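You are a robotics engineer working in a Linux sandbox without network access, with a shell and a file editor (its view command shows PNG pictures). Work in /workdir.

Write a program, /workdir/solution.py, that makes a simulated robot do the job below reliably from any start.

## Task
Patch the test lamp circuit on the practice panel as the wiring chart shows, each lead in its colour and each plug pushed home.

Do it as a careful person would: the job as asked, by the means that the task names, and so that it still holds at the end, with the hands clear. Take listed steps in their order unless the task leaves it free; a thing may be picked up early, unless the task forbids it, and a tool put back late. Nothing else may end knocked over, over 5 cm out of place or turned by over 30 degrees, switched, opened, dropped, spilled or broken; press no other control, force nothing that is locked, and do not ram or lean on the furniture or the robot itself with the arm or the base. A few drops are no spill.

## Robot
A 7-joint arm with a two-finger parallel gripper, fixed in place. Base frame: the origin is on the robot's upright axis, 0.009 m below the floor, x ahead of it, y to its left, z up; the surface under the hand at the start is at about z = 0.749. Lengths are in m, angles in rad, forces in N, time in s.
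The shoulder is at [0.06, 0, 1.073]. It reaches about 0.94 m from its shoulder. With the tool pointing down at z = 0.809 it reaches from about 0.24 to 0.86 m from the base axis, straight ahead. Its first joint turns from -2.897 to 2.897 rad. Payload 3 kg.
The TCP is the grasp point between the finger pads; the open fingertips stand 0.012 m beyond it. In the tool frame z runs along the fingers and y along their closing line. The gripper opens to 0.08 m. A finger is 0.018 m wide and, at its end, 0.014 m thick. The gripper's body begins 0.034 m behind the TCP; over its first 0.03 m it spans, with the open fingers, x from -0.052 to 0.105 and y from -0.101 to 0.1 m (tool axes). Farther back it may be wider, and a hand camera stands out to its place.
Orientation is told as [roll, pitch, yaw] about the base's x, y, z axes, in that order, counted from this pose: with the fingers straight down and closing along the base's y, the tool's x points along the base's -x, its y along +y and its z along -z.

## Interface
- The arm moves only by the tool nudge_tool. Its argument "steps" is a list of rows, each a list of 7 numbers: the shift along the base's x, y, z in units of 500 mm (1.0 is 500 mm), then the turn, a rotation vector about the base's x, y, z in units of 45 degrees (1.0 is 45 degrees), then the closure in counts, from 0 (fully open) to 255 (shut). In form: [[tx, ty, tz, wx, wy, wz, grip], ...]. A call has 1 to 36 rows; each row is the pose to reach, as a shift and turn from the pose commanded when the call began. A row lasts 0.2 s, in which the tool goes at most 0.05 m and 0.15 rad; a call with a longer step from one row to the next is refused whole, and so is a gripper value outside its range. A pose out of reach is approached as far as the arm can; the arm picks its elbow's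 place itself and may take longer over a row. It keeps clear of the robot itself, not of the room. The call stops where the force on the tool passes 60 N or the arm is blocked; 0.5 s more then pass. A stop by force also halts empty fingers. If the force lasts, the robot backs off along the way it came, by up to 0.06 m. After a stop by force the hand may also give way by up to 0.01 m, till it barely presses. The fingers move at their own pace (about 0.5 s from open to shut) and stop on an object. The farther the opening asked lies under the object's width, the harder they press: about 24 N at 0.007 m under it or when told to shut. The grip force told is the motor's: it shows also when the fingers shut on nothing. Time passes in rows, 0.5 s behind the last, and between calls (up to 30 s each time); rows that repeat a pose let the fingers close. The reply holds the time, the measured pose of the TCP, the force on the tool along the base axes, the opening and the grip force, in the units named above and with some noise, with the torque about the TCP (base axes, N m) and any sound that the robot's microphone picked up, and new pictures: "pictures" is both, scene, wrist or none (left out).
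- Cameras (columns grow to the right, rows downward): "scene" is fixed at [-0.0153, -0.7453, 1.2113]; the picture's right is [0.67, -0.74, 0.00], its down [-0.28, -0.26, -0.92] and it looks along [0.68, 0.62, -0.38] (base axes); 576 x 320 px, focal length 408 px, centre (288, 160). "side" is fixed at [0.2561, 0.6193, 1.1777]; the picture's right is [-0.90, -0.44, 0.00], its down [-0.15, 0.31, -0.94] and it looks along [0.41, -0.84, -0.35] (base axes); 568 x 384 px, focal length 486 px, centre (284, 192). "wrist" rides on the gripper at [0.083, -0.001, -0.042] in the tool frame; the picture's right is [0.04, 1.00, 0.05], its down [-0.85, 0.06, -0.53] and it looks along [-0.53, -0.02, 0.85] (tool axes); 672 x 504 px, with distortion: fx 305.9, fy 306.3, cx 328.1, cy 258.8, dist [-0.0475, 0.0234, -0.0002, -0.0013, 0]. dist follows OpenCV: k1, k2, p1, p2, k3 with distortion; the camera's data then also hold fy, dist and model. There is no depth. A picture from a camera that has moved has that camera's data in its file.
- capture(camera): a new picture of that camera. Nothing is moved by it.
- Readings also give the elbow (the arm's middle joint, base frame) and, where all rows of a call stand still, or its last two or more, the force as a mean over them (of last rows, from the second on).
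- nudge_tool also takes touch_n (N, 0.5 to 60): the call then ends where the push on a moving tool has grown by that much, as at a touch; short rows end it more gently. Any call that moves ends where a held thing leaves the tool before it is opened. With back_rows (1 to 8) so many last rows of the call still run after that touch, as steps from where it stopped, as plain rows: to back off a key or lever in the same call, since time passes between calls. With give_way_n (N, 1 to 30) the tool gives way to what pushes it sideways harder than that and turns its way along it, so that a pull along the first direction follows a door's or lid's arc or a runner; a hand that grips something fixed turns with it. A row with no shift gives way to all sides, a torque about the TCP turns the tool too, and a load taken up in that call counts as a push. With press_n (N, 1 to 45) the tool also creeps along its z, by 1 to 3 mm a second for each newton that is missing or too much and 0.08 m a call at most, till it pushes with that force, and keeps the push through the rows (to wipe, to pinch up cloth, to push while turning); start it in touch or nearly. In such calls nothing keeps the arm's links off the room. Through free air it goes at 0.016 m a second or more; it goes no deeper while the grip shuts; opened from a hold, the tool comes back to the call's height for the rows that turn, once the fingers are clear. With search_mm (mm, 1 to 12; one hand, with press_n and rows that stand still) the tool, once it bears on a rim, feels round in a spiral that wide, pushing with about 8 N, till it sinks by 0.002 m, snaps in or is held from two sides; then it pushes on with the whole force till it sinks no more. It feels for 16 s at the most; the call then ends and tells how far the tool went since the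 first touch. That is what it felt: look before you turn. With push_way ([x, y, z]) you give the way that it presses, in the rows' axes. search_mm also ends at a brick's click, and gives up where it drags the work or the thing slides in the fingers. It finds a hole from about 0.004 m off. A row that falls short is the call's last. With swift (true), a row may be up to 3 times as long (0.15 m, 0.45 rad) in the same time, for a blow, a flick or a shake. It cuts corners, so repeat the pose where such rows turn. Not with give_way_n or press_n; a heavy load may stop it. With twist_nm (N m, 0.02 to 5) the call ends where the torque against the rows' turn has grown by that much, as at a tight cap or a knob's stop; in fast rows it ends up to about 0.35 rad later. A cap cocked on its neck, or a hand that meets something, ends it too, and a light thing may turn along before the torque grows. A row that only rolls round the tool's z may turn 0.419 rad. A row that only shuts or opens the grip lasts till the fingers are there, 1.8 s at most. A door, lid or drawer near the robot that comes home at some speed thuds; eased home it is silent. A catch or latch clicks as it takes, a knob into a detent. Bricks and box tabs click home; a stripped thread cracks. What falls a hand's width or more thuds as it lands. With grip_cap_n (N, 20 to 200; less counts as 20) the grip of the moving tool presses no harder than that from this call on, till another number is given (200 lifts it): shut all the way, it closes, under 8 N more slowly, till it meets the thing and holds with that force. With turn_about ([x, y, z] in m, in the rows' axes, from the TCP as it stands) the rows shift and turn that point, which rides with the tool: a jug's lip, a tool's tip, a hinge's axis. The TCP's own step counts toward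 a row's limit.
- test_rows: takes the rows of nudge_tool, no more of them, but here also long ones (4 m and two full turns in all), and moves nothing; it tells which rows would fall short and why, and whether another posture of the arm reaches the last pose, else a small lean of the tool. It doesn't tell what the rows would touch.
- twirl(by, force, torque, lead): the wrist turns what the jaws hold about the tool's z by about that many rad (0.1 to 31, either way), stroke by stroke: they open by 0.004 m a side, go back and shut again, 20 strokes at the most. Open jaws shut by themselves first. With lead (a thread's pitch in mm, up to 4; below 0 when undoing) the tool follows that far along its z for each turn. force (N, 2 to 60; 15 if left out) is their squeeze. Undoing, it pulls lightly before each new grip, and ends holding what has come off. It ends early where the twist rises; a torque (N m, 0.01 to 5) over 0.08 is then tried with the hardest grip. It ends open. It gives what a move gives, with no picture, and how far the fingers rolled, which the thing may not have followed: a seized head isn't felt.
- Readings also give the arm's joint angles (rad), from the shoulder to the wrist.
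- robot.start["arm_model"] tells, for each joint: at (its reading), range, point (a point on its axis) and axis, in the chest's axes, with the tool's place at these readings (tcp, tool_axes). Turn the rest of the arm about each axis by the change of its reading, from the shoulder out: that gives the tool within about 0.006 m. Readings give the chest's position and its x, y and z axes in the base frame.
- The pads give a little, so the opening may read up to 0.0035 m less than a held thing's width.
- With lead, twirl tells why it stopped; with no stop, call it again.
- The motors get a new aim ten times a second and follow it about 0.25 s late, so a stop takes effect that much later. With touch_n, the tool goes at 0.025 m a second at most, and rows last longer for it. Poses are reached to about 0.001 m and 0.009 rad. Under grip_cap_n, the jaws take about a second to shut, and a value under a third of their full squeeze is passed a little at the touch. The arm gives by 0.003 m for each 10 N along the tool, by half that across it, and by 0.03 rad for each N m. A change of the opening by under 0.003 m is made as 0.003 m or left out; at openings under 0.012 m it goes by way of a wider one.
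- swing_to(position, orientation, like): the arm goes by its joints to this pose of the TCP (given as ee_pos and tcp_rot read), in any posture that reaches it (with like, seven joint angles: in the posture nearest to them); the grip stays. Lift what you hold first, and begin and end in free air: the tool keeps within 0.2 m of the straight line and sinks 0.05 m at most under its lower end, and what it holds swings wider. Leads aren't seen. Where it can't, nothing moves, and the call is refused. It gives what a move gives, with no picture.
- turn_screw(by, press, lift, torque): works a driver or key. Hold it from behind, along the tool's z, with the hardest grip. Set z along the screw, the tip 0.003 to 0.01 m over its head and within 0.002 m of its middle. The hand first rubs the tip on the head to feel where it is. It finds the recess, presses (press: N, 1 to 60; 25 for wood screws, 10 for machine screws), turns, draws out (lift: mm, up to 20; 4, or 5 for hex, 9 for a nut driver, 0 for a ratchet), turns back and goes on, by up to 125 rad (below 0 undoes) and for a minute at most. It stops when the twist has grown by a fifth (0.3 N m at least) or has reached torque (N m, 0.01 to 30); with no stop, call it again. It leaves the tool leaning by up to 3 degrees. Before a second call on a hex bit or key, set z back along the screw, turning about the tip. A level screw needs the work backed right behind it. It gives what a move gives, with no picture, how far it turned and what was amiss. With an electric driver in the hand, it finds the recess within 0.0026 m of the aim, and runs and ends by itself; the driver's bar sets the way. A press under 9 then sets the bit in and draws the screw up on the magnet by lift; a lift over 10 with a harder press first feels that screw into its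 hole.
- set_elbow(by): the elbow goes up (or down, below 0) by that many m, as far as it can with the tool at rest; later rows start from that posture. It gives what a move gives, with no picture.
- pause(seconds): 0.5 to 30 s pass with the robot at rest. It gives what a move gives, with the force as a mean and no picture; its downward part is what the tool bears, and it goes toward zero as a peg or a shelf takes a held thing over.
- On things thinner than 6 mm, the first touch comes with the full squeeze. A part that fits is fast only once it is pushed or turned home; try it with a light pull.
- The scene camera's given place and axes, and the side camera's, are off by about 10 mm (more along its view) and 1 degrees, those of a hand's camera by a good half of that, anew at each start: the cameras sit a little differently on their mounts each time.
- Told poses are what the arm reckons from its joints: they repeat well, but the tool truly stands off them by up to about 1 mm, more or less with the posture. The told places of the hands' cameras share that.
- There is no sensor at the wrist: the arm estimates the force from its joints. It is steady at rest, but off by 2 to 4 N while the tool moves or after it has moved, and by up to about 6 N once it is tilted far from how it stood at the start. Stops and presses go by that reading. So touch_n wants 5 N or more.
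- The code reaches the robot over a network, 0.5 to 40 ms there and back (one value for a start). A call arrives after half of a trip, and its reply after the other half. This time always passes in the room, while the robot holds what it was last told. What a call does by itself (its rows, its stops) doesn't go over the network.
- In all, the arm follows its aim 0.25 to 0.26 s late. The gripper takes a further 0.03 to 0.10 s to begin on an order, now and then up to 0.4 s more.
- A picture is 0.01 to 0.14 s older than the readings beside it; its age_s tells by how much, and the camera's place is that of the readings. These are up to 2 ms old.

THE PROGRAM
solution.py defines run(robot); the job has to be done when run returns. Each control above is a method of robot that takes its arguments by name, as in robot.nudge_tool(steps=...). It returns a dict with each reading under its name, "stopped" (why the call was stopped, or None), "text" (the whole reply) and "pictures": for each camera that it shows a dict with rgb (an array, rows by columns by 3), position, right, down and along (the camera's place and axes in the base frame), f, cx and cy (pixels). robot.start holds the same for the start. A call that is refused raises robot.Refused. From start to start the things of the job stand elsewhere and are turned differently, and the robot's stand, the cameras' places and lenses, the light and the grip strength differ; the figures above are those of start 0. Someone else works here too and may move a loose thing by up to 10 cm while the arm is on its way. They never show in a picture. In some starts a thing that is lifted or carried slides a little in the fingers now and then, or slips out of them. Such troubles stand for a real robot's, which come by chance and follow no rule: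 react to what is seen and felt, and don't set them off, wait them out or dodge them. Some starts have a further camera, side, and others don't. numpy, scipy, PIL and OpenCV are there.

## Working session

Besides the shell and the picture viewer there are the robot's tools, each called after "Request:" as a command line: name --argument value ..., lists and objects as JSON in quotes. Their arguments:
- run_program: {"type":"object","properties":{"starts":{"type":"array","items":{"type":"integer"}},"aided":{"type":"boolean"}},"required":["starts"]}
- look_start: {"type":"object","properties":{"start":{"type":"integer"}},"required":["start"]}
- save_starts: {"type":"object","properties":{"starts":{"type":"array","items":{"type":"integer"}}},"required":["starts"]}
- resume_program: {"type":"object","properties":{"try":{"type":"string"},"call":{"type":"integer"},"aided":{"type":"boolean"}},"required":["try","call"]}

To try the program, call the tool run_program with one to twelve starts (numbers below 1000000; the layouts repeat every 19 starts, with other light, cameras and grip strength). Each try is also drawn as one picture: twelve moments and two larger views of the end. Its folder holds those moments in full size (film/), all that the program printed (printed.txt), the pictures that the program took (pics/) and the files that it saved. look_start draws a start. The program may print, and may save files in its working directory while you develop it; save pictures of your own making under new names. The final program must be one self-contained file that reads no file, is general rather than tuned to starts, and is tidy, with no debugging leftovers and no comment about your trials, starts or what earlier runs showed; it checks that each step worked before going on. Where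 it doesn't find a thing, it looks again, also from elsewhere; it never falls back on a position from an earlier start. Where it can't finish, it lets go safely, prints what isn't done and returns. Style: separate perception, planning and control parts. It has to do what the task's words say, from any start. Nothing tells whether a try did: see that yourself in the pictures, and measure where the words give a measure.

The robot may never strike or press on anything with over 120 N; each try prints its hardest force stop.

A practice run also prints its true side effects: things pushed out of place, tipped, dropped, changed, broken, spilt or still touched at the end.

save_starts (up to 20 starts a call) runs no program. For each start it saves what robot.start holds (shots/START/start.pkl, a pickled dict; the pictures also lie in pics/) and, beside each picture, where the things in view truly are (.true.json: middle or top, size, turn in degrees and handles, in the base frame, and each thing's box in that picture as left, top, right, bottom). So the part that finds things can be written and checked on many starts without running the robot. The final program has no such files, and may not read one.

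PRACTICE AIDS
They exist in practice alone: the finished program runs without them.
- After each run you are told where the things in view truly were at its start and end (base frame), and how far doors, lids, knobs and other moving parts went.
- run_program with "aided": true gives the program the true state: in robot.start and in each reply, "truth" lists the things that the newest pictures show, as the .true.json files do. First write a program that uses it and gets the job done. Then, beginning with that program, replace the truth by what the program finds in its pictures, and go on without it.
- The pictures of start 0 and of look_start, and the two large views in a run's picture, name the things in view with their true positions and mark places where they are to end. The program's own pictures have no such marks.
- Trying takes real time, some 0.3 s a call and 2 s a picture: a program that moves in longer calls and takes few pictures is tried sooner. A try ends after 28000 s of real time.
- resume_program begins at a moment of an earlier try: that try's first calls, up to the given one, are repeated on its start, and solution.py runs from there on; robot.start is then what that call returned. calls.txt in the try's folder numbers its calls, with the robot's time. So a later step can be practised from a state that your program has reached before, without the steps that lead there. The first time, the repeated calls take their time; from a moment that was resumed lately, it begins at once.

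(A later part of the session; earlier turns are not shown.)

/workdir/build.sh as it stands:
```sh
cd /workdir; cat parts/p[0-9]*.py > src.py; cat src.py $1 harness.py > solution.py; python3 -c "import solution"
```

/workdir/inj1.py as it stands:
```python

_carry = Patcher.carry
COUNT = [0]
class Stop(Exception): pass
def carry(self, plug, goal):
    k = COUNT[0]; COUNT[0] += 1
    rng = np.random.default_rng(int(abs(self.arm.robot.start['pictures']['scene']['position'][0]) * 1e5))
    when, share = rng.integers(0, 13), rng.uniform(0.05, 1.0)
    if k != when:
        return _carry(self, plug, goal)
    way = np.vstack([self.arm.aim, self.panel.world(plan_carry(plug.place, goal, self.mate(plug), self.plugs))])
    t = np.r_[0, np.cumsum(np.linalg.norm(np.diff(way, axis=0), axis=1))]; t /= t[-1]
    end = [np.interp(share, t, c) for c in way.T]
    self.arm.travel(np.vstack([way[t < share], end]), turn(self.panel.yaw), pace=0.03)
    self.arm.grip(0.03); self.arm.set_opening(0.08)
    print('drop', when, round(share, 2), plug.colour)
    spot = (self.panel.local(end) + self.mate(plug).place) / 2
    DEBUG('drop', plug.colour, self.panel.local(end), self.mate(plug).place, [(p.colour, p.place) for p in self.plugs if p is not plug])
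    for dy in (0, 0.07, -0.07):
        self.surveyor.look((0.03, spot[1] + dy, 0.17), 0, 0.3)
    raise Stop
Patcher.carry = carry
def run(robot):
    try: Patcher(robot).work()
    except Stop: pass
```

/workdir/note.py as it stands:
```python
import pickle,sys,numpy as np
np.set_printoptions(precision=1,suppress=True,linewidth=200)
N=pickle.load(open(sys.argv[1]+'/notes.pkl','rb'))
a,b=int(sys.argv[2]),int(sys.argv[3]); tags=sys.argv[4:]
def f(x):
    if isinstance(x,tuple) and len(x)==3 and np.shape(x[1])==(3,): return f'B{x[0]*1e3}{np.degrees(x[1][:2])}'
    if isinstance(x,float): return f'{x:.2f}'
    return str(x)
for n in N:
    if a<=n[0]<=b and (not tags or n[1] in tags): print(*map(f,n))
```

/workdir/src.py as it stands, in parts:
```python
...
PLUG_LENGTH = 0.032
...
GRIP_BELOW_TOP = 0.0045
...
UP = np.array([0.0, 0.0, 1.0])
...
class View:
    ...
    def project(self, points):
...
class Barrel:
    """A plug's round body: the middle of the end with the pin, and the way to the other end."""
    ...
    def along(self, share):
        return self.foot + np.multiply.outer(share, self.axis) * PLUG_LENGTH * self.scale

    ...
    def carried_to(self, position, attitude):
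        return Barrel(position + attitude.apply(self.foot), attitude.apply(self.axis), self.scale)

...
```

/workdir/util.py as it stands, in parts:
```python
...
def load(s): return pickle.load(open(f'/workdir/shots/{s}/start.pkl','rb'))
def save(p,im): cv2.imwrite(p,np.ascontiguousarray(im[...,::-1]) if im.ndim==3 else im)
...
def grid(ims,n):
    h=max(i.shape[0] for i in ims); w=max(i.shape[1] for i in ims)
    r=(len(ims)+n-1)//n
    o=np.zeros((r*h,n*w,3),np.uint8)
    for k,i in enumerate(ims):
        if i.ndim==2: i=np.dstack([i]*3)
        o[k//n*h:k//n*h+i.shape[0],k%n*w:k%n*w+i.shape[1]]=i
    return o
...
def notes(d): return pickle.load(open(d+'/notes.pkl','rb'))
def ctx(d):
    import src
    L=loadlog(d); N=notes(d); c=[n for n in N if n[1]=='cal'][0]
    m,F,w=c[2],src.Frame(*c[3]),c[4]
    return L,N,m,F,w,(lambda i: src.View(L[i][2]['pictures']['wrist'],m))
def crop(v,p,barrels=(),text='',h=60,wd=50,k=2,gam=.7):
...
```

Request:
run_program --starts '[20,21,22,23,24]' --aided true

```text
start 20: the program ran to its end; ended at 360 s after 203 calls; force stops 0; side effects: none; picture: runs/011_start20/film.png
truly, at the start (base frame, m): red patch lead middle [0.601, 0.383, 0.757]; red patch plug middle [0.52, 0.336, 0.772], turned -75.0 degrees; red patch plug middle [0.51, 0.373, 0.772], turned -74.0 degrees; red patch lead middle [0.726, -0.122, 0.757]; red patch plug middle [0.632, -0.119, 0.772], turned -77.0 degrees; red patch plug middle [0.641, -0.155, 0.772], turned -78.0 degrees; yellow patch lead middle [0.618, 0.313, 0.757]; yellow patch plug middle [0.538, 0.263, 0.772], turned -74.0 degrees; yellow patch plug middle [0.529, 0.3, 0.772], turned -74.0 degrees; yellow patch lead middle [0.759, -0.255, 0.757]; yellow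 patch plug middle [0.668, -0.266, 0.772], turned -74.0 degrees; yellow patch plug middle [0.677, -0.302, 0.772], turned -75.0 degrees; blue patch lead middle [0.744, -0.195, 0.757]; blue patch plug middle [0.65, -0.192, 0.772], turned -78.0 degrees; blue patch plug middle [0.659, -0.229, 0.772], turned -78.0 degrees; black patch lead middle [0.587, 0.442, 0.757]
truly, at the end (base frame, m): red patch lead middle [0.603, 0.374, 0.756]; red patch plug middle [0.519, 0.336, 0.772], turned -77.0 degrees; red patch plug middle [0.51, 0.372, 0.772], turned -83.0 degrees; red patch lead middle [0.724, -0.117, 0.757]; red patch plug middle [0.631, -0.118, 0.772], turned -78.0 degrees; red patch plug middle [0.64, -0.155, 0.772], turned -82.0 degrees; yellow patch lead middle [0.614, 0.32, 0.757]; yellow patch plug middle [0.537, 0.262, 0.772], turned -58.0 degrees; yellow patch plug middle [0.528, 0.3, 0.772], turned -67.0 degrees; yellow patch lead middle [0.759, -0.262, 0.757]; yellow patch plug middle [0.667, -0.266, 0.772], turned -66.0 degrees; yellow patch plug middle [0.676, -0.302, 0.772], turned -63.0 degrees; blue patch lead middle [0.735, -0.171, 0.756]; blue patch plug middle [0.649, -0.192, 0.772], turned -67.0 degrees; blue patch plug middle [0.658, -0.228, 0.772], turned -55.0 degrees; black patch lead middle [0.581, 0.457, 0.757]

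start 21: the program ran to its end; ended at 363 s after 208 calls; force stops 0; side effects: none; picture: runs/011_start21/film.png
truly, at the start (base frame, m): red patch lead middle [0.666, 0.244, 0.766]; red patch plug middle [0.575, 0.217, 0.782], turned -88.0 degrees; red patch plug middle [0.575, 0.256, 0.782], turned -88.0 degrees; red patch lead middle [0.669, -0.294, 0.766]; red patch plug middle [0.578, -0.267, 0.782], turned -91.0 degrees; red patch plug middle [0.578, -0.306, 0.782], turned -92.0 degrees; yellow patch lead middle [0.666, 0.152, 0.766]; yellow patch plug middle [0.575, 0.139, 0.782], turned -92.0 degrees; yellow patch plug middle [0.576, 0.178, 0.782], turned -92.0 degrees; yellow patch lead middle [0.67, -0.442, 0.766]; yellow patch plug middle [0.579, -0.423, 0.782], turned -90.0 degrees; yellow patch plug middle [0.579, -0.462, 0.782], turned -90.0 degrees; blue patch lead middle [0.669, -0.356, 0.766]; blue patch plug middle [0.578, -0.345, 0.782], turned -88.0 degrees; blue patch plug middle [0.579, -0.384, 0.782], turned -88.0 degrees; black patch lead middle [0.666, 0.322, 0.766]
truly, at the end (base frame, m): red patch lead middle [0.665, 0.235, 0.766]; red patch plug middle [0.575, 0.217, 0.782], turned -95.0 degrees; red patch plug middle [0.574, 0.255, 0.782], turned -95.0 degrees; red patch lead middle [0.671, -0.289, 0.766]; red patch plug middle [0.578, -0.266, 0.782], turned -92.0 degrees; red patch plug middle [0.585, -0.288, 0.783], turned -75.0 degrees; yellow patch lead middle [0.665, 0.167, 0.766]; yellow patch plug middle [0.575, 0.138, 0.782], turned -88.0 degrees; yellow patch plug middle [0.575, 0.178, 0.782], turned -84.0 degrees; yellow patch lead middle [0.668, -0.442, 0.766]; yellow patch plug middle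 [0.578, -0.424, 0.782], turned -73.0 degrees; yellow patch plug middle [0.578, -0.462, 0.782], turned -84.0 degrees; blue patch lead middle [0.666, -0.346, 0.766]; blue patch plug middle [0.577, -0.345, 0.782], turned -75.0 degrees; blue patch plug middle [0.578, -0.383, 0.782], turned -69.0 degrees; black patch lead middle [0.663, 0.31, 0.767]

start 22: the program ran to its end; ended at 360 s after 204 calls; force stops 0; side effects: none; picture: runs/011_start22/film.png
truly, at the start (base frame, m): red patch lead middle [0.455, 0.546, 0.763]; red patch plug middle [0.384, 0.489, 0.778], turned -61.0 degrees; red patch plug middle [0.364, 0.522, 0.778], turned -60.0 degrees; red patch lead middle [0.722, 0.11, 0.763]; red patch plug middle [0.631, 0.085, 0.778], turned -60.0 degrees; red patch plug middle [0.65, 0.052, 0.778], turned -61.0 degrees; yellow patch lead middle [0.487, 0.494, 0.763]; yellow patch plug middle [0.424, 0.424, 0.778], turned -57.0 degrees; yellow patch plug middle [0.403, 0.457, 0.778], turned -57.0 degrees; yellow patch lead middle [0.794, -0.008, 0.763]; yellow patch plug middle [0.71, -0.046, 0.778], turned -56.0 degrees; yellow patch plug middle [0.73, -0.078, 0.778], turned -57.0 degrees; blue patch lead middle [0.761, 0.045, 0.763]; blue patch plug middle [0.67, 0.02, 0.778], turned -60.0 degrees; blue patch plug middle [0.69, -0.013, 0.778], turned -61.0 degrees; black patch lead middle [0.415, 0.612, 0.763]
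truly, at the end (base frame, m): red patch lead middle [0.449, 0.556, 0.763]; red patch plug middle [0.384, 0.49, 0.778], turned -55.0 degrees; red patch plug middle [0.364, 0.521, 0.778], turned -62.0 degrees; red patch lead middle [0.707, 0.13, 0.763]; red patch plug middle [0.63, 0.085, 0.778], turned -52.0 degrees; red patch plug middle [0.65, 0.053, 0.778], turned -40.0 degrees; yellow patch lead middle [0.493, 0.482, 0.763]; yellow patch plug middle [0.423, 0.424, 0.778], turned -66.0 degrees; yellow patch plug middle [0.403, 0.456, 0.778], turned -65.0 degrees; yellow patch lead middle [0.798, -0.018, 0.763]; yellow patch plug middle [0.71, -0.046, 0.778], turned -44.0 degrees; yellow patch plug middle [0.73, -0.078, 0.778], turned -54.0 degrees; blue patch lead middle [0.748, 0.063, 0.763]; blue patch plug middle [0.669, 0.02, 0.778], turned -48.0 degrees; blue patch plug middle [0.689, -0.013, 0.778], turned -43.0 degrees; black patch lead middle [0.394, 0.636, 0.764]

start 23: the program ran to its end; ended at 366 s after 209 calls; force stops 0; side effects: none; picture: runs/011_start23/film.png
truly, at the start (base frame, m): red patch lead middle [0.688, 0.18, 0.763]; red patch plug middle [0.596, 0.179, 0.779], turned -100.0 degrees; red patch plug middle [0.601, 0.218, 0.779], turned -100.0 degrees; red patch lead middle [0.618, -0.336, 0.763]; red patch plug middle [0.53, -0.305, 0.779], turned -98.0 degrees; red patch plug middle [0.524, -0.343, 0.779], turned -98.0 degrees; yellow patch lead middle [0.677, 0.101, 0.763]; yellow patch plug middle [0.585, 0.101, 0.779], turned -100.0 degrees; yellow patch plug middle [0.591, 0.14, 0.779], turned -99.0 degrees; yellow patch lead middle [0.596, -0.492, 0.763]; yellow patch plug middle [0.508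, -0.461, 0.779], turned -98.0 degrees; yellow patch plug middle [0.503, -0.5, 0.779], turned -98.0 degrees; blue patch lead middle [0.607, -0.414, 0.763]; blue patch plug middle [0.519, -0.383, 0.779], turned -98.0 degrees; blue patch plug middle [0.514, -0.422, 0.779], turned -98.0 degrees; black patch lead middle [0.7, 0.271, 0.763]
truly, at the end (base frame, m): red patch lead middle [0.685, 0.172, 0.763]; red patch plug middle [0.595, 0.179, 0.779], turned -106.0 degrees; red patch plug middle [0.601, 0.218, 0.779], turned -109.0 degrees; red patch lead middle [0.618, -0.327, 0.763]; red patch plug middle [0.529, -0.304, 0.779], turned -94.0 degrees; red patch plug middle [0.524, -0.343, 0.779], turned -90.0 degrees; yellow patch lead middle [0.673, 0.092, 0.763]; yellow patch plug middle [0.584, 0.101, 0.779], turned -105.0 degrees; yellow patch plug middle [0.59, 0.14, 0.779], turned -112.0 degrees; yellow patch lead middle [0.595, -0.499, 0.763]; yellow patch plug middle [0.508, -0.46, 0.779], turned -104.0 degrees; yellow patch plug middle [0.502, -0.5, 0.779], turned -97.0 degrees; blue patch lead middle [0.607, -0.396, 0.763]; blue patch plug middle [0.518, -0.382, 0.779], turned -87.0 degrees; blue patch plug middle [0.514, -0.421, 0.779], turned -83.0 degrees; black patch lead middle [0.7, 0.27, 0.763]

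start 24: the program ran to its end; ended at 362 s after 205 calls; force stops 0; side effects: none; picture: runs/011_start24/film.png
truly, at the start (base frame, m): red patch lead middle [0.562, 0.414, 0.772]; red patch plug middle [0.481, 0.367, 0.787], turned -74.0 degrees; red patch plug middle [0.471, 0.403, 0.787], turned -74.0 degrees; red patch lead middle [0.686, -0.083, 0.772]; red patch plug middle [0.592, -0.08, 0.787], turned -78.0 degrees; red patch plug middle [0.6, -0.116, 0.787], turned -78.0 degrees; yellow patch lead middle [0.579, 0.343, 0.772]; yellow patch plug middle [0.499, 0.295, 0.787], turned -75.0 degrees; yellow patch plug middle [0.489, 0.331, 0.787], turned -73.0 degrees; yellow patch lead middle [0.718, -0.213, 0.772]; yellow patch plug middle [0.627, -0.224, 0.787], turned -73.0 degrees; yellow patch plug middle [0.637, -0.26, 0.787], turned -74.0 degrees; blue patch lead middle [0.7, -0.141, 0.772]; blue patch plug middle [0.609, -0.152, 0.787], turned -74.0 degrees; blue patch plug middle [0.619, -0.188, 0.787], turned -74.0 degrees; black patch lead middle [0.548, 0.472, 0.772]
truly, at the end (base frame, m): red patch lead middle [0.563, 0.407, 0.772]; red patch plug middle [0.48, 0.367, 0.787], turned -71.0 degrees; red patch plug middle [0.471, 0.403, 0.787], turned -84.0 degrees; red patch lead middle [0.685, -0.085, 0.772]; red patch plug middle [0.591, -0.08, 0.787], turned -85.0 degrees; red patch plug middle [0.6, -0.116, 0.787], turned -82.0 degrees; yellow patch lead middle [0.579, 0.342, 0.772]; yellow patch plug middle [0.498, 0.294, 0.787], turned -67.0 degrees; yellow patch plug middle [0.489, 0.331, 0.787], turned -69.0 degrees; yellow patch lead middle [0.719, -0.223, 0.772]; yellow patch plug middle [0.627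, -0.225, 0.787], turned -68.0 degrees; yellow patch plug middle [0.635, -0.26, 0.787], turned -63.0 degrees; blue patch lead middle [0.7, -0.146, 0.772]; blue patch plug middle [0.609, -0.152, 0.787], turned -72.0 degrees; blue patch plug middle [0.618, -0.188, 0.787], turned -71.0 degrees; black patch lead middle [0.534, 0.501, 0.773]
```

```bash
cd /workdir && cat > slid.py <<'EOF'
from util import *
from src import *
def cases():
    for s in range(20,25):
        L,N,m,F,w,V=ctx(f'runs/011_start{s}')
        for n in N:
            if n[1]=='slid':
                r=L[n[0]][2]; att=Rotation.from_euler('xyz',r['tcp_rot']); pos=np.array(r['ee_pos'])
                true=Barrel(*n[4]); true.foot[1]=true.axis[1]=0
                nominal=Barrel(-UP*(PLUG_LENGTH*F.scale-GRIP_BELOW_TOP),UP,F.scale)
                yield dict(s=s,i=n[0],k=n[2],colour=n[3],view=V(n[0]),att=att,pos=pos,true=true.carried_to(pos,att),guess=nominal.carried_to(pos,att),white=w,opening=n[5],angle=np.degrees(np.arctan2(true.axis[0],true.axis[2])))
if __name__=='__main__':
    ims=[]
    for c in cases():
        if c['s'] in(21,) :
            im=crop(c['view'],c['guess'].along(.1),[c['true']],f"{c['i']} {c['angle']:.0f} {c['opening']}",h=95,wd=35,k=2); cc=c['view'].project(c['guess'].along(.1)).astype(int); u=(c['view'].project(c['true'].tip)-cc+[35,95]+.5)*2; cv2.circle(im,tuple(u.astype(int).tolist()),2,(255,0,0),1); ims.append(im)
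    save('v/b.png',grid(ims[0::3]+ims[1::3]+ims[2::3],12))
EOF
python3 slid.py; sh build.sh inj1.py
```

```text
(no output)
```

View /workdir/v/b.png

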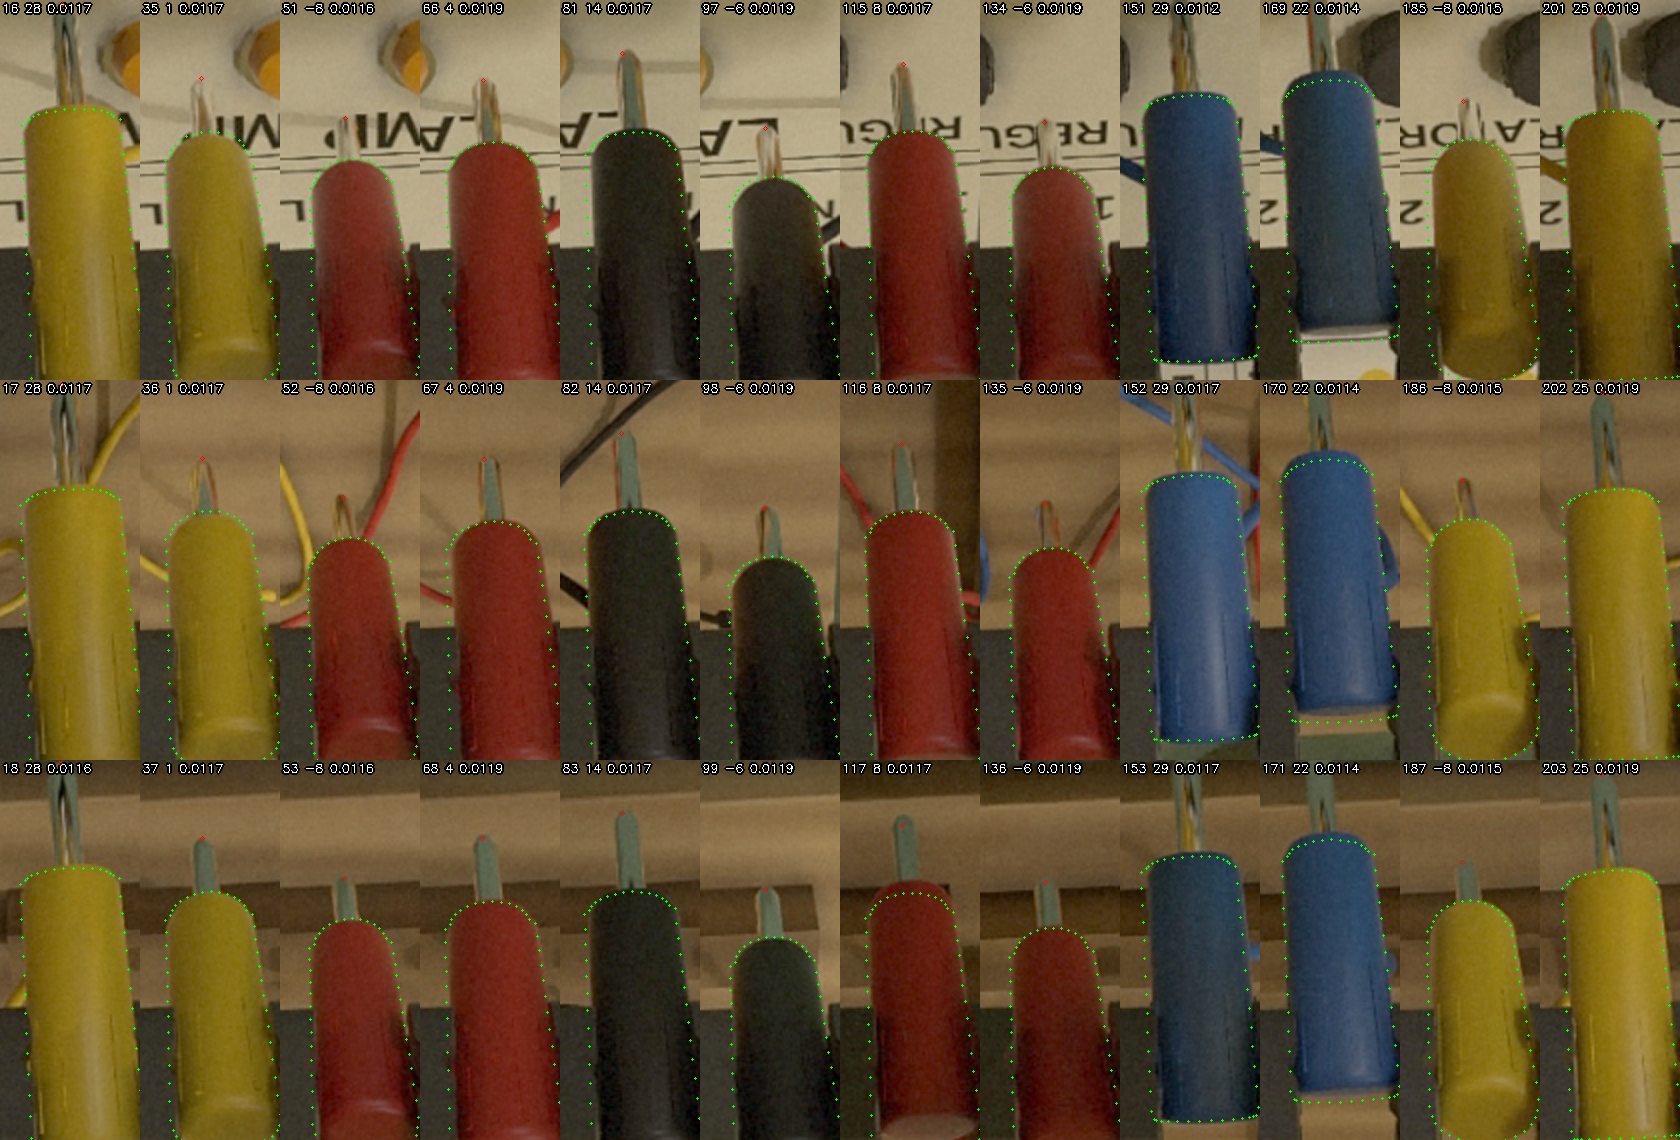

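Request:
run_program --starts '[25,26,27,28,29,30,31,32,33,34]' --aided true

```text
start 25: the program ran to its end; ended at 211 s after 119 calls; force stops 0; side effects: pp yellow2 a was dropped, not set down; picture: runs/012_start25/film.png
truly, at the start (base frame, m): red patch lead middle [0.646, 0.188, 0.773]; red patch plug middle [0.555, 0.182, 0.788], turned -95.0 degrees; red patch plug middle [0.558, 0.22, 0.788], turned -95.0 degrees; red patch lead middle [0.617, -0.316, 0.773]; red patch plug middle [0.527, -0.285, 0.788], turned -95.0 degrees; red patch plug middle [0.525, -0.323, 0.788], turned -96.0 degrees; yellow patch lead middle [0.642, 0.113, 0.773]; yellow patch plug middle [0.551, 0.107, 0.788], turned -95.0 degrees; yellow patch plug middle [0.553, 0.144, 0.788], turned -95.0 degrees; yellow patch lead middle [0.608, -0.454, 0.773]; yellow patch plug middle [0.518, -0.436, 0.788], turned -91.0 degrees; yellow patch plug middle [0.516, -0.474, 0.788], turned -92.0 degrees; blue patch lead middle [0.613, -0.377, 0.773]; blue patch plug middle [0.523, -0.361, 0.788], turned -91.0 degrees; blue patch plug middle [0.521, -0.398, 0.788], turned -92.0 degrees; black patch lead middle [0.652, 0.271, 0.773]
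truly, at the end (base frame, m): red patch lead middle [0.646, 0.188, 0.773]; red patch plug middle [0.555, 0.182, 0.788], turned -96.0 degrees; red patch plug middle [0.557, 0.22, 0.788], turned -98.0 degrees; red patch lead middle [0.755, -0.158, 0.81]; red patch plug middle [0.667, -0.12, 0.809], turned -97.0 degrees; red patch plug middle [0.663, -0.178, 0.809], turned -62.0 degrees; yellow patch lead middle [0.642, 0.113, 0.773]; yellow patch plug middle [0.551, 0.107, 0.788], turned -95.0 degrees; yellow patch plug middle [0.553, 0.144, 0.788], turned -95.0 degrees; yellow patch lead middle [0.649, -0.258, 0.793]; yellow patch plug middle [0.564, -0.274, 0.771], turned -121.0 degrees; yellow patch plug middle [0.568, -0.218, 0.809], turned -93.0 degrees; blue patch lead middle [0.612, -0.377, 0.773]; blue patch plug middle [0.523, -0.361, 0.788], turned -91.0 degrees; blue patch plug middle [0.52, -0.398, 0.788], turned -88.0 degrees; black patch lead middle [0.685, 0.057, 0.804]
[116] drop 5 0.96 yellow

start 26: the program ran to its end; ended at 109 s after 57 calls; force stops 0; side effects: pp black1 b was dropped, not set down; picture: runs/012_start26/film.png
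truly, at the start (base frame, m): red patch lead middle [0.604, 0.214, 0.763]; red patch plug middle [0.515, 0.19, 0.779], turned -85.0 degrees; red patch plug middle [0.511, 0.229, 0.779], turned -84.0 degrees; red patch lead middle [0.666, -0.298, 0.763]; red patch plug middle [0.573, -0.296, 0.779], turned -81.0 degrees; red patch plug middle [0.578, -0.335, 0.779], turned -82.0 degrees; yellow patch lead middle [0.613, 0.135, 0.763]; yellow patch plug middle [0.524, 0.112, 0.779], turned -85.0 degrees; yellow patch plug middle [0.52, 0.151, 0.779], turned -85.0 degrees; yellow patch lead middle [0.684, -0.453, 0.763]; yellow patch plug middle [0.592, -0.452, 0.779], turned -82.0 degrees; yellow patch plug middle [0.597, -0.492, 0.779], turned -81.0 degrees; blue patch lead middle [0.676, -0.39, 0.763]; blue patch plug middle [0.583, -0.374, 0.779], turned -85.0 degrees; blue patch plug middle [0.587, -0.413, 0.779], turned -85.0 degrees; black patch lead middle [0.595, 0.292, 0.763]
truly, at the end (base frame, m): red patch lead middle [0.604, 0.214, 0.763]; red patch plug middle [0.515, 0.19, 0.779], turned -85.0 degrees; red patch plug middle [0.511, 0.229, 0.779], turned -84.0 degrees; red patch lead middle [0.779, -0.13, 0.798]; red patch plug middle [0.686, -0.099, 0.802], turned -81.0 degrees; red patch plug middle [0.693, -0.16, 0.802], turned -53.0 degrees; yellow patch lead middle [0.613, 0.135, 0.763]; yellow patch plug middle [0.524, 0.112, 0.779], turned -85.0 degrees; yellow patch plug middle [0.52, 0.151, 0.779], turned -85.0 degrees; yellow patch lead middle [0.684, -0.453, 0.763]; yellow patch plug middle [0.592, -0.452, 0.779], turned -82.0 degrees; yellow patch plug middle [0.597, -0.492, 0.779], turned -81.0 degrees; blue patch lead middle [0.676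, -0.39, 0.763]; blue patch plug middle [0.583, -0.374, 0.779], turned -85.0 degrees; blue patch plug middle [0.587, -0.413, 0.779], turned -85.0 degrees; black patch lead middle [0.578, 0.315, 0.768]
[54] drop 2 0.15 black

start 27: the program ran to its end; ended at 571 s after 196 calls; force stops 0; side effects: pp red1 b was dropped, not set down; picture: runs/012_start27/film.png
truly, at the start (base frame, m): red patch lead middle [0.655, 0.197, 0.759]; red patch plug middle [0.563, 0.179, 0.774], turned -93.0 degrees; red patch plug middle [0.566, 0.217, 0.774], turned -93.0 degrees; red patch lead middle [0.608, -0.318, 0.759]; red patch plug middle [0.519, -0.291, 0.774], turned -95.0 degrees; red patch plug middle [0.516, -0.329, 0.774], turned -95.0 degrees; yellow patch lead middle [0.648, 0.121, 0.759]; yellow patch plug middle [0.556, 0.103, 0.774], turned -93.0 degrees; yellow patch plug middle [0.559, 0.141, 0.774], turned -93.0 degrees; yellow patch lead middle [0.594, -0.462, 0.759]; yellow patch plug middle [0.505, -0.443, 0.774], turned -93.0 degrees; yellow patch plug middle [0.502, -0.481, 0.774], turned -93.0 degrees; blue patch lead middle [0.601, -0.386, 0.759]; blue patch plug middle [0.512, -0.367, 0.774], turned -93.0 degrees; blue patch plug middle [0.509, -0.405, 0.774], turned -94.0 degrees; black patch lead middle [0.662, 0.272, 0.759]
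truly, at the end (base frame, m): red patch lead middle [0.638, 0.096, 0.769]; red patch plug middle [0.56, 0.173, 0.774], turned -137.0 degrees; red patch plug middle [0.62, 0.015, 0.798], turned -33.0 degrees; red patch lead middle [0.638, -0.265, 0.779]; red patch plug middle [0.671, -0.135, 0.794], turned -107.0 degrees; red patch plug middle [0.514, -0.334, 0.774], turned -69.0 degrees; yellow patch lead middle [0.646, 0.109, 0.758]; yellow patch plug middle [0.553, 0.098, 0.774], turned -93.0 degrees; yellow patch plug middle [0.558, 0.136, 0.774], turned -95.0 degrees; yellow patch lead middle [0.585, -0.35, 0.777]; yellow patch plug middle [0.5, -0.446, 0.774], turned -53.0 degrees; yellow patch plug middle [0.555, -0.237, 0.795], turned -83.0 degrees; blue patch lead middle [0.597, -0.391, 0.758]; blue patch plug middle [0.508, -0.371, 0.774], turned -90.0 degrees; blue patch plug middle [0.505, -0.41, 0.774], turned -88.0 degrees; black patch lead middle [0.681, 0.05, 0.791]
[27] With a red plug: the pin did not find its hole.
[41] With a red plug: the pin did not find its hole.
[53] With a red plug: the pin did not find its hole.
[57] Going on without it: gave up on a red lead.
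[80] With a yellow plug: the pin did not find its hole.
[96] With a yellow plug: the pin did not find its hole.
[107] With a yellow plug: the pin did not find its hole.
[111] Going on without it: gave up on a yellow lead.
[153] With a black plug: the pin did not find its hole.
[167] With a black plug: the pin did not find its hole.
[180] With a black plug: the pin did not find its hole.
[184] Going on without it: gave up on a black lead.
[193] drop 10 0.86 red

start 28: the program ran to its end; ended at 267 s after 149 calls; force stops 0; side effects: pp red1 a was dropped, not set down; picture: runs/012_start28/film.png
truly, at the start (base frame, m): red patch lead middle [0.606, 0.249, 0.767]; red patch plug middle [0.518, 0.222, 0.782], turned -82.0 degrees; red patch plug middle [0.512, 0.26, 0.782], turned -82.0 degrees; red patch lead middle [0.69, -0.247, 0.767]; red patch plug middle [0.598, -0.252, 0.782], turned -78.0 degrees; red patch plug middle [0.605, -0.29, 0.782], turned -79.0 degrees; yellow patch lead middle [0.616, 0.187, 0.767]; yellow patch plug middle [0.531, 0.146, 0.782], turned -79.0 degrees; yellow patch plug middle [0.524, 0.184, 0.782], turned -79.0 degrees; yellow patch lead middle [0.718, -0.415, 0.767]; yellow patch plug middle [0.624, -0.405, 0.782], turned -82.0 degrees; yellow patch plug middle [0.63, -0.443, 0.782], turned -82.0 degrees; blue patch lead middle [0.703, -0.325, 0.767]; blue patch plug middle [0.611, -0.328, 0.782], turned -78.0 degrees; blue patch plug middle [0.618, -0.366, 0.782], turned -79.0 degrees; black patch lead middle [0.593, 0.326, 0.767]
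truly, at the end (base frame, m): red patch lead middle [0.676, 0.126, 0.795]; red patch plug middle [0.592, 0.071, 0.807], turned 140.0 degrees; red patch plug middle [0.681, 0.051, 0.805], turned -83.0 degrees; red patch lead middle [0.793, -0.084, 0.795]; red patch plug middle [0.699, -0.054, 0.805], turned -77.0 degrees; red patch plug middle [0.71, -0.113, 0.805], turned -55.0 degrees; yellow patch lead middle [0.616, 0.185, 0.767]; yellow patch plug middle [0.531, 0.146, 0.782], turned -79.0 degrees; yellow patch plug middle [0.524, 0.184, 0.782], turned -79.0 degrees; yellow patch lead middle [0.724, -0.197, 0.792]; yellow patch plug middle [0.717, -0.159, 0.805], turned -48.0 degrees; yellow patch plug middle [0.624, -0.175, 0.805], turned -83.0 degrees; blue patch lead middle [0.702, -0.322, 0.767]; blue patch plug middle [0.611, -0.328, 0.782], turned -78.0 degrees; blue patch plug middle [0.618, -0.366, 0.782], turned -78.0 degrees; black patch lead middle [0.668, 0.128, 0.793]
[146] drop 7 0.49 red

start 29: the program ran to its end; ended at 142 s after 80 calls; force stops 0; side effects: pp yellow2 a was dropped, not set down; picture: runs/012_start29/film.png
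truly, at the start (base frame, m): red patch lead middle [0.644, 0.213, 0.772]; red patch plug middle [0.554, 0.198, 0.787], turned -90.0 degrees; red patch plug middle [0.553, 0.236, 0.787], turned -90.0 degrees; red patch lead middle [0.664, -0.279, 0.772]; red patch plug middle [0.572, -0.271, 0.787], turned -85.0 degrees; red patch plug middle [0.574, -0.309, 0.787], turned -86.0 degrees; yellow patch lead middle [0.646, 0.153, 0.772]; yellow patch plug middle [0.557, 0.122, 0.787], turned -86.0 degrees; yellow patch plug middle [0.555, 0.16, 0.787], turned -86.0 degrees; yellow patch lead middle [0.67, -0.43, 0.772]; yellow patch plug middle [0.578, -0.422, 0.787], turned -86.0 degrees; yellow patch plug middle [0.58, -0.46, 0.787], turned -86.0 degrees; blue patch lead middle [0.666, -0.354, 0.772]; blue patch plug middle [0.575, -0.347, 0.787], turned -86.0 degrees; blue patch plug middle [0.577, -0.384, 0.787], turned -86.0 degrees; black patch lead middle [0.641, 0.296, 0.772]
truly, at the end (base frame, m): red patch lead middle [0.644, 0.213, 0.772]; red patch plug middle [0.554, 0.198, 0.787], turned -90.0 degrees; red patch plug middle [0.553, 0.236, 0.787], turned -90.0 degrees; red patch lead middle [0.784, -0.131, 0.799]; red patch plug middle [0.695, -0.092, 0.809], turned -84.0 degrees; red patch plug middle [0.697, -0.151, 0.809], turned -59.0 degrees; yellow patch lead middle [0.646, 0.153, 0.772]; yellow patch plug middle [0.557, 0.122, 0.787], turned -86.0 degrees; yellow patch plug middle [0.555, 0.16, 0.787], turned -86.0 degrees; yellow patch lead middle [0.645, -0.309, 0.79]; yellow patch plug middle [0.56, -0.418, 0.78], turned 153.0 degrees; yellow patch plug middle [0.606, -0.199, 0.809], turned -86.0 degrees; blue patch lead middle [0.666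, -0.352, 0.771]; blue patch plug middle [0.575, -0.347, 0.787], turned -79.0 degrees; blue patch plug middle [0.577, -0.385, 0.787], turned -82.0 degrees; black patch lead middle [0.641, 0.296, 0.772]
[77] drop 3 0.17 yellow

start 30: the program ran to its end; ended at 214 s after 115 calls; force stops 0; side effects: pp black1 a was dropped, not set down; picture: runs/012_start30/film.png
truly, at the start (base frame, m): red patch lead middle [0.615, 0.368, 0.775]; red patch plug middle [0.529, 0.329, 0.791], turned -81.0 degrees; red patch plug middle [0.524, 0.369, 0.791], turned -81.0 degrees; red patch lead middle [0.686, -0.163, 0.775]; red patch plug middle [0.593, -0.162, 0.791], turned -80.0 degrees; red patch plug middle [0.599, -0.202, 0.791], turned -81.0 degrees; yellow patch lead middle [0.628, 0.275, 0.775]; yellow patch plug middle [0.539, 0.25, 0.791], turned -84.0 degrees; yellow patch plug middle [0.534, 0.29, 0.791], turned -84.0 degrees; yellow patch lead middle [0.706, -0.322, 0.775]; yellow patch plug middle [0.614, -0.321, 0.791], turned -81.0 degrees; yellow patch plug middle [0.62, -0.361, 0.791], turned -81.0 degrees; blue patch lead middle [0.698, -0.258, 0.775]; blue patch plug middle [0.604, -0.242, 0.791], turned -84.0 degrees; blue patch plug middle [0.609, -0.281, 0.791], turned -85.0 degrees; black patch lead middle [0.607, 0.432, 0.775]
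truly, at the end (base frame, m): red patch lead middle [0.615, 0.368, 0.775]; red patch plug middle [0.529, 0.329, 0.791], turned -81.0 degrees; red patch plug middle [0.523, 0.369, 0.791], turned -80.0 degrees; red patch lead middle [0.799, 0.021, 0.815]; red patch plug middle [0.705, 0.038, 0.814], turned -79.0 degrees; red patch plug middle [0.713, -0.024, 0.814], turned -49.0 degrees; yellow patch lead middle [0.627, 0.28, 0.775]; yellow patch plug middle [0.54, 0.25, 0.791], turned -79.0 degrees; yellow patch plug middle [0.534, 0.29, 0.791], turned -84.0 degrees; yellow patch lead middle [0.728, -0.095, 0.807]; yellow patch plug middle [0.719, -0.072, 0.814], turned -24.0 degrees; yellow patch plug middle [0.622, -0.084, 0.814], turned -80.0 degrees; blue patch lead middle [0.697, -0.257, 0.775]; blue patch plug middle [0.604, -0.242, 0.791], turned -84.0 degrees; blue patch plug middle [0.608, -0.281, 0.791], turned -85.0 degrees; black patch lead middle [0.668, 0.229, 0.816]
[112] drop 5 0.99 black

start 31: the program ran to its end; ended at 44 s after 22 calls; force stops 0; side effects: none; picture: runs/012_start31/film.png
truly, at the start (base frame, m): red patch lead middle [0.584, 0.393, 0.767]; red patch plug middle [0.497, 0.365, 0.782], turned -82.0 degrees; red patch plug middle [0.49, 0.404, 0.782], turned -82.0 degrees; red patch lead middle [0.675, -0.116, 0.767]; red patch plug middle [0.582, -0.113, 0.782], turned -80.0 degrees; red patch plug middle [0.589, -0.152, 0.782], turned -80.0 degrees; yellow patch lead middle [0.595, 0.33, 0.767]; yellow patch plug middle [0.511, 0.288, 0.782], turned -78.0 degrees; yellow patch plug middle [0.503, 0.326, 0.782], turned -78.0 degrees; yellow patch lead middle [0.703, -0.271, 0.767]; yellow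 patch plug middle [0.609, -0.268, 0.782], turned -80.0 degrees; yellow patch plug middle [0.616, -0.306, 0.782], turned -80.0 degrees; blue patch lead middle [0.687, -0.186, 0.767]; blue patch plug middle [0.596, -0.19, 0.782], turned -78.0 degrees; blue patch plug middle [0.603, -0.229, 0.782], turned -78.0 degrees; black patch lead middle [0.569, 0.478, 0.767]
truly, at the end (base frame, m): red patch lead middle [0.584, 0.393, 0.767]; red patch plug middle [0.497, 0.365, 0.782], turned -82.0 degrees; red patch plug middle [0.49, 0.404, 0.782], turned -82.0 degrees; red patch lead middle [0.673, -0.107, 0.765]; red patch plug middle [0.576, -0.069, 0.764], turned 160.0 degrees; red patch plug middle [0.589, -0.152, 0.782], turned -80.0 degrees; yellow patch lead middle [0.595, 0.33, 0.767]; yellow patch plug middle [0.511, 0.288, 0.782], turned -78.0 degrees; yellow patch plug middle [0.503, 0.326, 0.782], turned -78.0 degrees; yellow patch lead middle [0.703, -0.271, 0.767]; yellow patch plug middle [0.609, -0.268, 0.782], turned -80.0 degrees; yellow patch plug middle [0.616, -0.306, 0.782], turned -80.0 degrees; blue patch lead middle [0.687, -0.186, 0.767]; blue patch plug middle [0.596, -0.19, 0.782], turned -78.0 degrees; blue patch plug middle [0.603, -0.229, 0.782], turned -78.0 degrees; black patch lead middle [0.569, 0.478, 0.767]
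[19] drop 0 0.34 red

start 32: the program ran to its end; ended at 145 s after 79 calls; force stops 0; side effects: pp yellow2 a was dropped, not set down; picture: runs/012_start32/film.png
truly, at the start (base frame, m): red patch lead middle [0.636, 0.224, 0.772]; red patch plug middle [0.547, 0.193, 0.787], turned -86.0 degrees; red patch plug middle [0.545, 0.231, 0.787], turned -85.0 degrees; red patch lead middle [0.661, -0.286, 0.772]; red patch plug middle [0.569, -0.278, 0.787], turned -85.0 degrees; red patch plug middle [0.571, -0.316, 0.787], turned -86.0 degrees; yellow patch lead middle [0.64, 0.147, 0.772]; yellow patch plug middle [0.551, 0.117, 0.787], turned -85.0 degrees; yellow patch plug middle [0.549, 0.155, 0.787], turned -85.0 degrees; yellow patch lead middle [0.669, -0.444, 0.772]; yellow patch plug middle [0.577, -0.43, 0.787], turned -87.0 degrees; yellow patch plug middle [0.578, -0.468, 0.787], turned -87.0 degrees; blue patch lead middle [0.665, -0.375, 0.772]; blue patch plug middle [0.573, -0.354, 0.787], turned -89.0 degrees; blue patch plug middle [0.575, -0.392, 0.787], turned -90.0 degrees; black patch lead middle [0.634, 0.292, 0.772]
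truly, at the end (base frame, m): red patch lead middle [0.636, 0.224, 0.772]; red patch plug middle [0.547, 0.193, 0.787], turned -86.0 degrees; red patch plug middle [0.545, 0.231, 0.787], turned -85.0 degrees; red patch lead middle [0.782, -0.124, 0.808]; red patch plug middle [0.691, -0.097, 0.809], turned -85.0 degrees; red patch plug middle [0.693, -0.156, 0.809], turned -55.0 degrees; yellow patch lead middle [0.64, 0.147, 0.772]; yellow patch plug middle [0.551, 0.117, 0.787], turned -85.0 degrees; yellow patch plug middle [0.549, 0.155, 0.787], turned -85.0 degrees; yellow patch lead middle [0.677, -0.288, 0.788]; yellow patch plug middle [0.62, -0.394, 0.77], turned -116.0 degrees; yellow patch plug middle [0.602, -0.206, 0.809], turned -88.0 degrees; blue patch lead middle [0.665, -0.373, 0.772]; blue patch plug middle [0.573, -0.354, 0.787], turned -90.0 degrees; blue patch plug middle [0.575, -0.391, 0.787], turned -89.0 degrees; black patch lead middle [0.634, 0.292, 0.772]
[76] drop 3 0.24 yellow

start 33: the program ran to its end; ended at 142 s after 79 calls; force stops 0; side effects: none; picture: runs/012_start33/film.png
truly, at the start (base frame, m): red patch lead middle [0.691, 0.135, 0.767]; red patch plug middle [0.597, 0.131, 0.782], turned -102.0 degrees; red patch plug middle [0.606, 0.168, 0.782], turned -102.0 degrees; red patch lead middle [0.569, -0.358, 0.767]; red patch plug middle [0.483, -0.325, 0.782], turned -102.0 degrees; red patch plug middle [0.474, -0.361, 0.782], turned -102.0 degrees; yellow patch lead middle [0.673, 0.063, 0.767]; yellow patch plug middle [0.579, 0.058, 0.782], turned -103.0 degrees; yellow patch plug middle [0.588, 0.094, 0.782], turned -102.0 degrees; yellow patch lead middle [0.532, -0.504,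 0.767]; yellow patch plug middle [0.446, -0.471, 0.782], turned -102.0 degrees; yellow patch plug middle [0.437, -0.508, 0.782], turned -103.0 degrees; blue patch lead middle [0.546, -0.446, 0.767]; blue patch plug middle [0.465, -0.398, 0.782], turned -105.0 degrees; blue patch plug middle [0.455, -0.435, 0.782], turned -106.0 degrees; black patch lead middle [0.707, 0.195, 0.767]
truly, at the end (base frame, m): red patch lead middle [0.691, 0.135, 0.767]; red patch plug middle [0.597, 0.131, 0.782], turned -102.0 degrees; red patch plug middle [0.606, 0.168, 0.782], turned -102.0 degrees; red patch lead middle [0.733, -0.235, 0.805]; red patch plug middle [0.651, -0.187, 0.804], turned -102.0 degrees; red patch plug middle [0.637, -0.244, 0.804], turned -73.0 degrees; yellow patch lead middle [0.673, 0.063, 0.767]; yellow patch plug middle [0.579, 0.058, 0.782], turned -103.0 degrees; yellow patch plug middle [0.588, 0.094, 0.782], turned -102.0 degrees; yellow patch lead middle [0.601, -0.332, 0.783]; yellow patch plug middle [0.51, -0.313, 0.765], turned 174.0 degrees; yellow patch plug middle [0.536, -0.265, 0.804], turned -103.0 degrees; blue patch lead middle [0.546, -0.445, 0.767]; blue patch plug middle [0.465, -0.398, 0.782], turned -105.0 degrees; blue patch plug middle [0.455, -0.434, 0.782], turned -106.0 degrees; black patch lead middle [0.707, 0.195, 0.767]
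[76] drop 3 0.44 yellow

start 34: the program ran to its end; ended at 417 s after 236 calls; force stops 0; side effects: pp blue1 b was dropped, not set down; picture: runs/012_start34/film.png
truly, at the start (base frame, m): red patch lead middle [0.588, 0.267, 0.773]; red patch plug middle [0.499, 0.245, 0.789], turned -86.0 degrees; red patch plug middle [0.495, 0.285, 0.789], turned -86.0 degrees; red patch lead middle [0.64, -0.248, 0.773]; red patch plug middle [0.548, -0.245, 0.789], turned -82.0 degrees; red patch plug middle [0.552, -0.284, 0.789], turned -83.0 degrees; yellow patch lead middle [0.594, 0.202, 0.773]; yellow patch plug middle [0.507, 0.166, 0.789], turned -82.0 degrees; yellow patch plug middle [0.503, 0.206, 0.789], turned -82.0 degrees; yellow patch lead middle [0.657, -0.413, 0.773]; yellow patch plug middle [0.564, -0.402, 0.789], turned -84.0 degrees; yellow patch plug middle [0.568, -0.442, 0.789], turned -84.0 degrees; blue patch lead middle [0.647, -0.325, 0.773]; blue patch plug middle [0.556, -0.323, 0.789], turned -83.0 degrees; blue patch plug middle [0.56, -0.363, 0.789], turned -82.0 degrees; black patch lead middle [0.579, 0.36, 0.773]
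truly, at the end (base frame, m): red patch lead middle [0.727, 0.043, 0.832]; red patch plug middle [0.659, -0.002, 0.812], turned -128.0 degrees; red patch plug middle [0.653, 0.059, 0.812], turned -89.0 degrees; red patch lead middle [0.758, -0.071, 0.812]; red patch plug middle [0.664, -0.049, 0.812], turned -80.0 degrees; red patch plug middle [0.671, -0.111, 0.812], turned -51.0 degrees; yellow patch lead middle [0.656, -0.086, 0.819]; yellow patch plug middle [0.574, -0.121, 0.812], turned -117.0 degrees; yellow patch plug middle [0.568, -0.059, 0.812], turned -82.0 degrees; yellow patch lead middle [0.684, -0.184, 0.804]; yellow patch plug middle [0.675, -0.158, 0.812], turned -28.0 degrees; yellow patch plug middle [0.579, -0.168, 0.812], turned -82.0 degrees; blue patch lead middle [0.614, -0.202, 0.82]; blue patch plug middle [0.546, -0.243, 0.79], turned -60.0 degrees; blue patch plug middle [0.54, -0.179, 0.773], turned -126.0 degrees; black patch lead middle [0.651, 0.134, 0.805]
[233] drop 11 0.74 blue
```

```bash
cd /workdir && python3 note.py runs/012_start27 10 145 enter deeper felt hole push top gap PLUG; python3 - <<'EOF'
import pickle,numpy as np,glob
np.set_printoptions(precision=1,suppress=True)
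for d in sorted(glob.glob('/workdir/runs/01[02]_*')):
    if d.endswith('27'): continue
    N=pickle.load(open(d+'/notes.pkl','rb')); s=[n for n in N if n[1]=='cal'][0][3][2]
    for i,n in enumerate(N):
        if n[1]=='felt': print(d[-12:],round(16*s,1),[(m[1],m[2],m[3]) for m in N[i-2:i+1] if m[1]!='hole'])
EOF
```

```text
16 hole [-0.  0.  0.]
18 enter [-0.3 -0.1 11.6] [-2.4  2.7  6.5]
19 deeper [-0.2  0.1 10.3] [-4.5  3.7 12. ]
20 felt [-2.8  0.2 10.6] [0.7 1.3 7.8]
25 enter [-0.5  0.2 14.6] [-6.6  2.4 12.3]
26 felt [-3.6 -0.1 11.5] [-3.2  1.8  8. ]
29 hole [ 2.4 -0.7  0. ]
33 enter [ 0.2  0.1 14.6] [-5.6  3.2 12.3]
34 felt [-4.8  2.4 11.2] [-1.4  1.   8.2]
39 enter [ 0.4  0.1 14.6] [-5.3  3.2 13.3]
40 felt [-8.3  1.7 11.1] [-1.6  1.8  8.1]
43 hole [ 2.  -0.4  0. ]
47 enter [-0.3  0.3 14. ] [-5.   1.4 12.9]
48 felt [-10.5   1.6  10.6] [-1.1  1.   7.9]
51 enter [ 0.5 -0.1 13.5] [-5.1  2.2 11.2]
52 felt [-0.5  6.  13.4] [-1.1  1.1  8.2]
57 PLUG yellow 5
67 hole [1.5 0.2 0. ]
71 enter [ 0.4 -0.3 13.9] [-5.6  4.2 13. ]
72 felt [-0.7  1.3 11.5] [-2.1  2.1  7.8]
77 enter [ 0.8  0.1 11.1] [-3.4  2.   6.8]
78 deeper [ 0.8  0.2 10.1] [-5.2  3.3 14.1]
79 felt [-0.7  3.5 10.3] [-0.9  1.   7.9]
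82 hole [-0.1  2.1  0. ]
86 enter [ 0.8  0.3 11.4] [1.7 3.5 4.5]
87 deeper [1.  0.2 9.6] [-1.   3.9 11.1]
88 felt [ 1.5 -1.7 10.2] [-0.3  1.3  7.7]
93 enter [ 1.1 -1.7 11.7] [ 0.3 -1.5  4.3]
94 deeper [ 1.4 -1.5 10.3] [-2.9  0.2 11.5]
95 felt [ 2.  -1.2 11.8] [-2.4 -0.   8. ]
98 hole [-3.3  0.8  0. ]
100 enter [ 0.2  0.  14.5] [-6.1  3.8 13.6]
101 felt [ 3.3 -1.8 13.5] [-1.3  1.5  8.2]
105 enter [ 0.6  0.3 13.6] [-5.9  3.3 10.9]
106 felt [ 3.2  6.6 13.1] [-1.2  1.2  8. ]
111 PLUG black 0
121 hole [-0.7  0.   0. ]
123 enter [ 0.5  0.2 10.6] [-1.5 -0.8  6. ]
124 deeper [0.8 0.1 6.2] [-1.2 -0.6  4.8]
126 push 24 [-1.9  0.5 20.7] [0.3 0.3 4.2] False True
127 push 33 [ 0.6  0.8 21.9] [ 0.2  0.2 -0.5] True True
130 gap black -0.35
130 PLUG black 6
140 hole [-1. -1.  0.]
143 enter [ 1.  -0.9 11. ] [ 0.1 -0.2  5.8]
144 deeper [ 1.3 -0.8  9.4] [-2.3 -0.1 11.9]
145 felt [0.7 0.2 9.7] [-0.7  2.5  7.7]
010_start101 15.1 [('enter', array([ 0.8,  0.3, 14.5]), array([-5.1,  1.2, 15.1])), ('felt', array([-1.4,  0.1,  5.8]), array([-1.2,  0.2,  6.3]))]
010_start104 15.5 [('enter', array([-0. ,  0.1, 10.8]), array([-3.8,  0.3,  6.4])), ('deeper', array([0.2, 0. , 9.6]), array([-6.7, -0.2, 11.2])), ('felt', array([-2.8, -0.5,  5.6]), array([-1.8,  0.9,  8.7]))]
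010_start106 16.0 [('enter', array([ 0.1,  0.2, 14.6]), array([-4.5, -0.6,  9.4])), ('felt', array([-2. ,  0.4,  5.6]), array([-1.1,  0.1,  5. ]))]
010_start109 15.2 [('enter', array([ 0.4, -0.1, 14. ]), array([-2.9, -0.3,  9.1])), ('felt', array([-1.7,  0. ,  5.6]), array([-0.6, -1. ,  5.8]))]
010_start112 14.8 [('enter', array([ 2.2, -0.8, 17.4]), array([-0.2, -0.2, 18.9])), ('felt', array([-4.2, -1.2,  4.7]), array([-2.4,  0.3,  8.9]))]
/012_start25 15.1 [('enter', array([ 0.9,  0.1, 13.8]), array([-2.7,  1.3,  9.3])), ('felt', array([-0.2,  0.1,  5.7]), array([-0.1, -0.2,  6.5]))]
```

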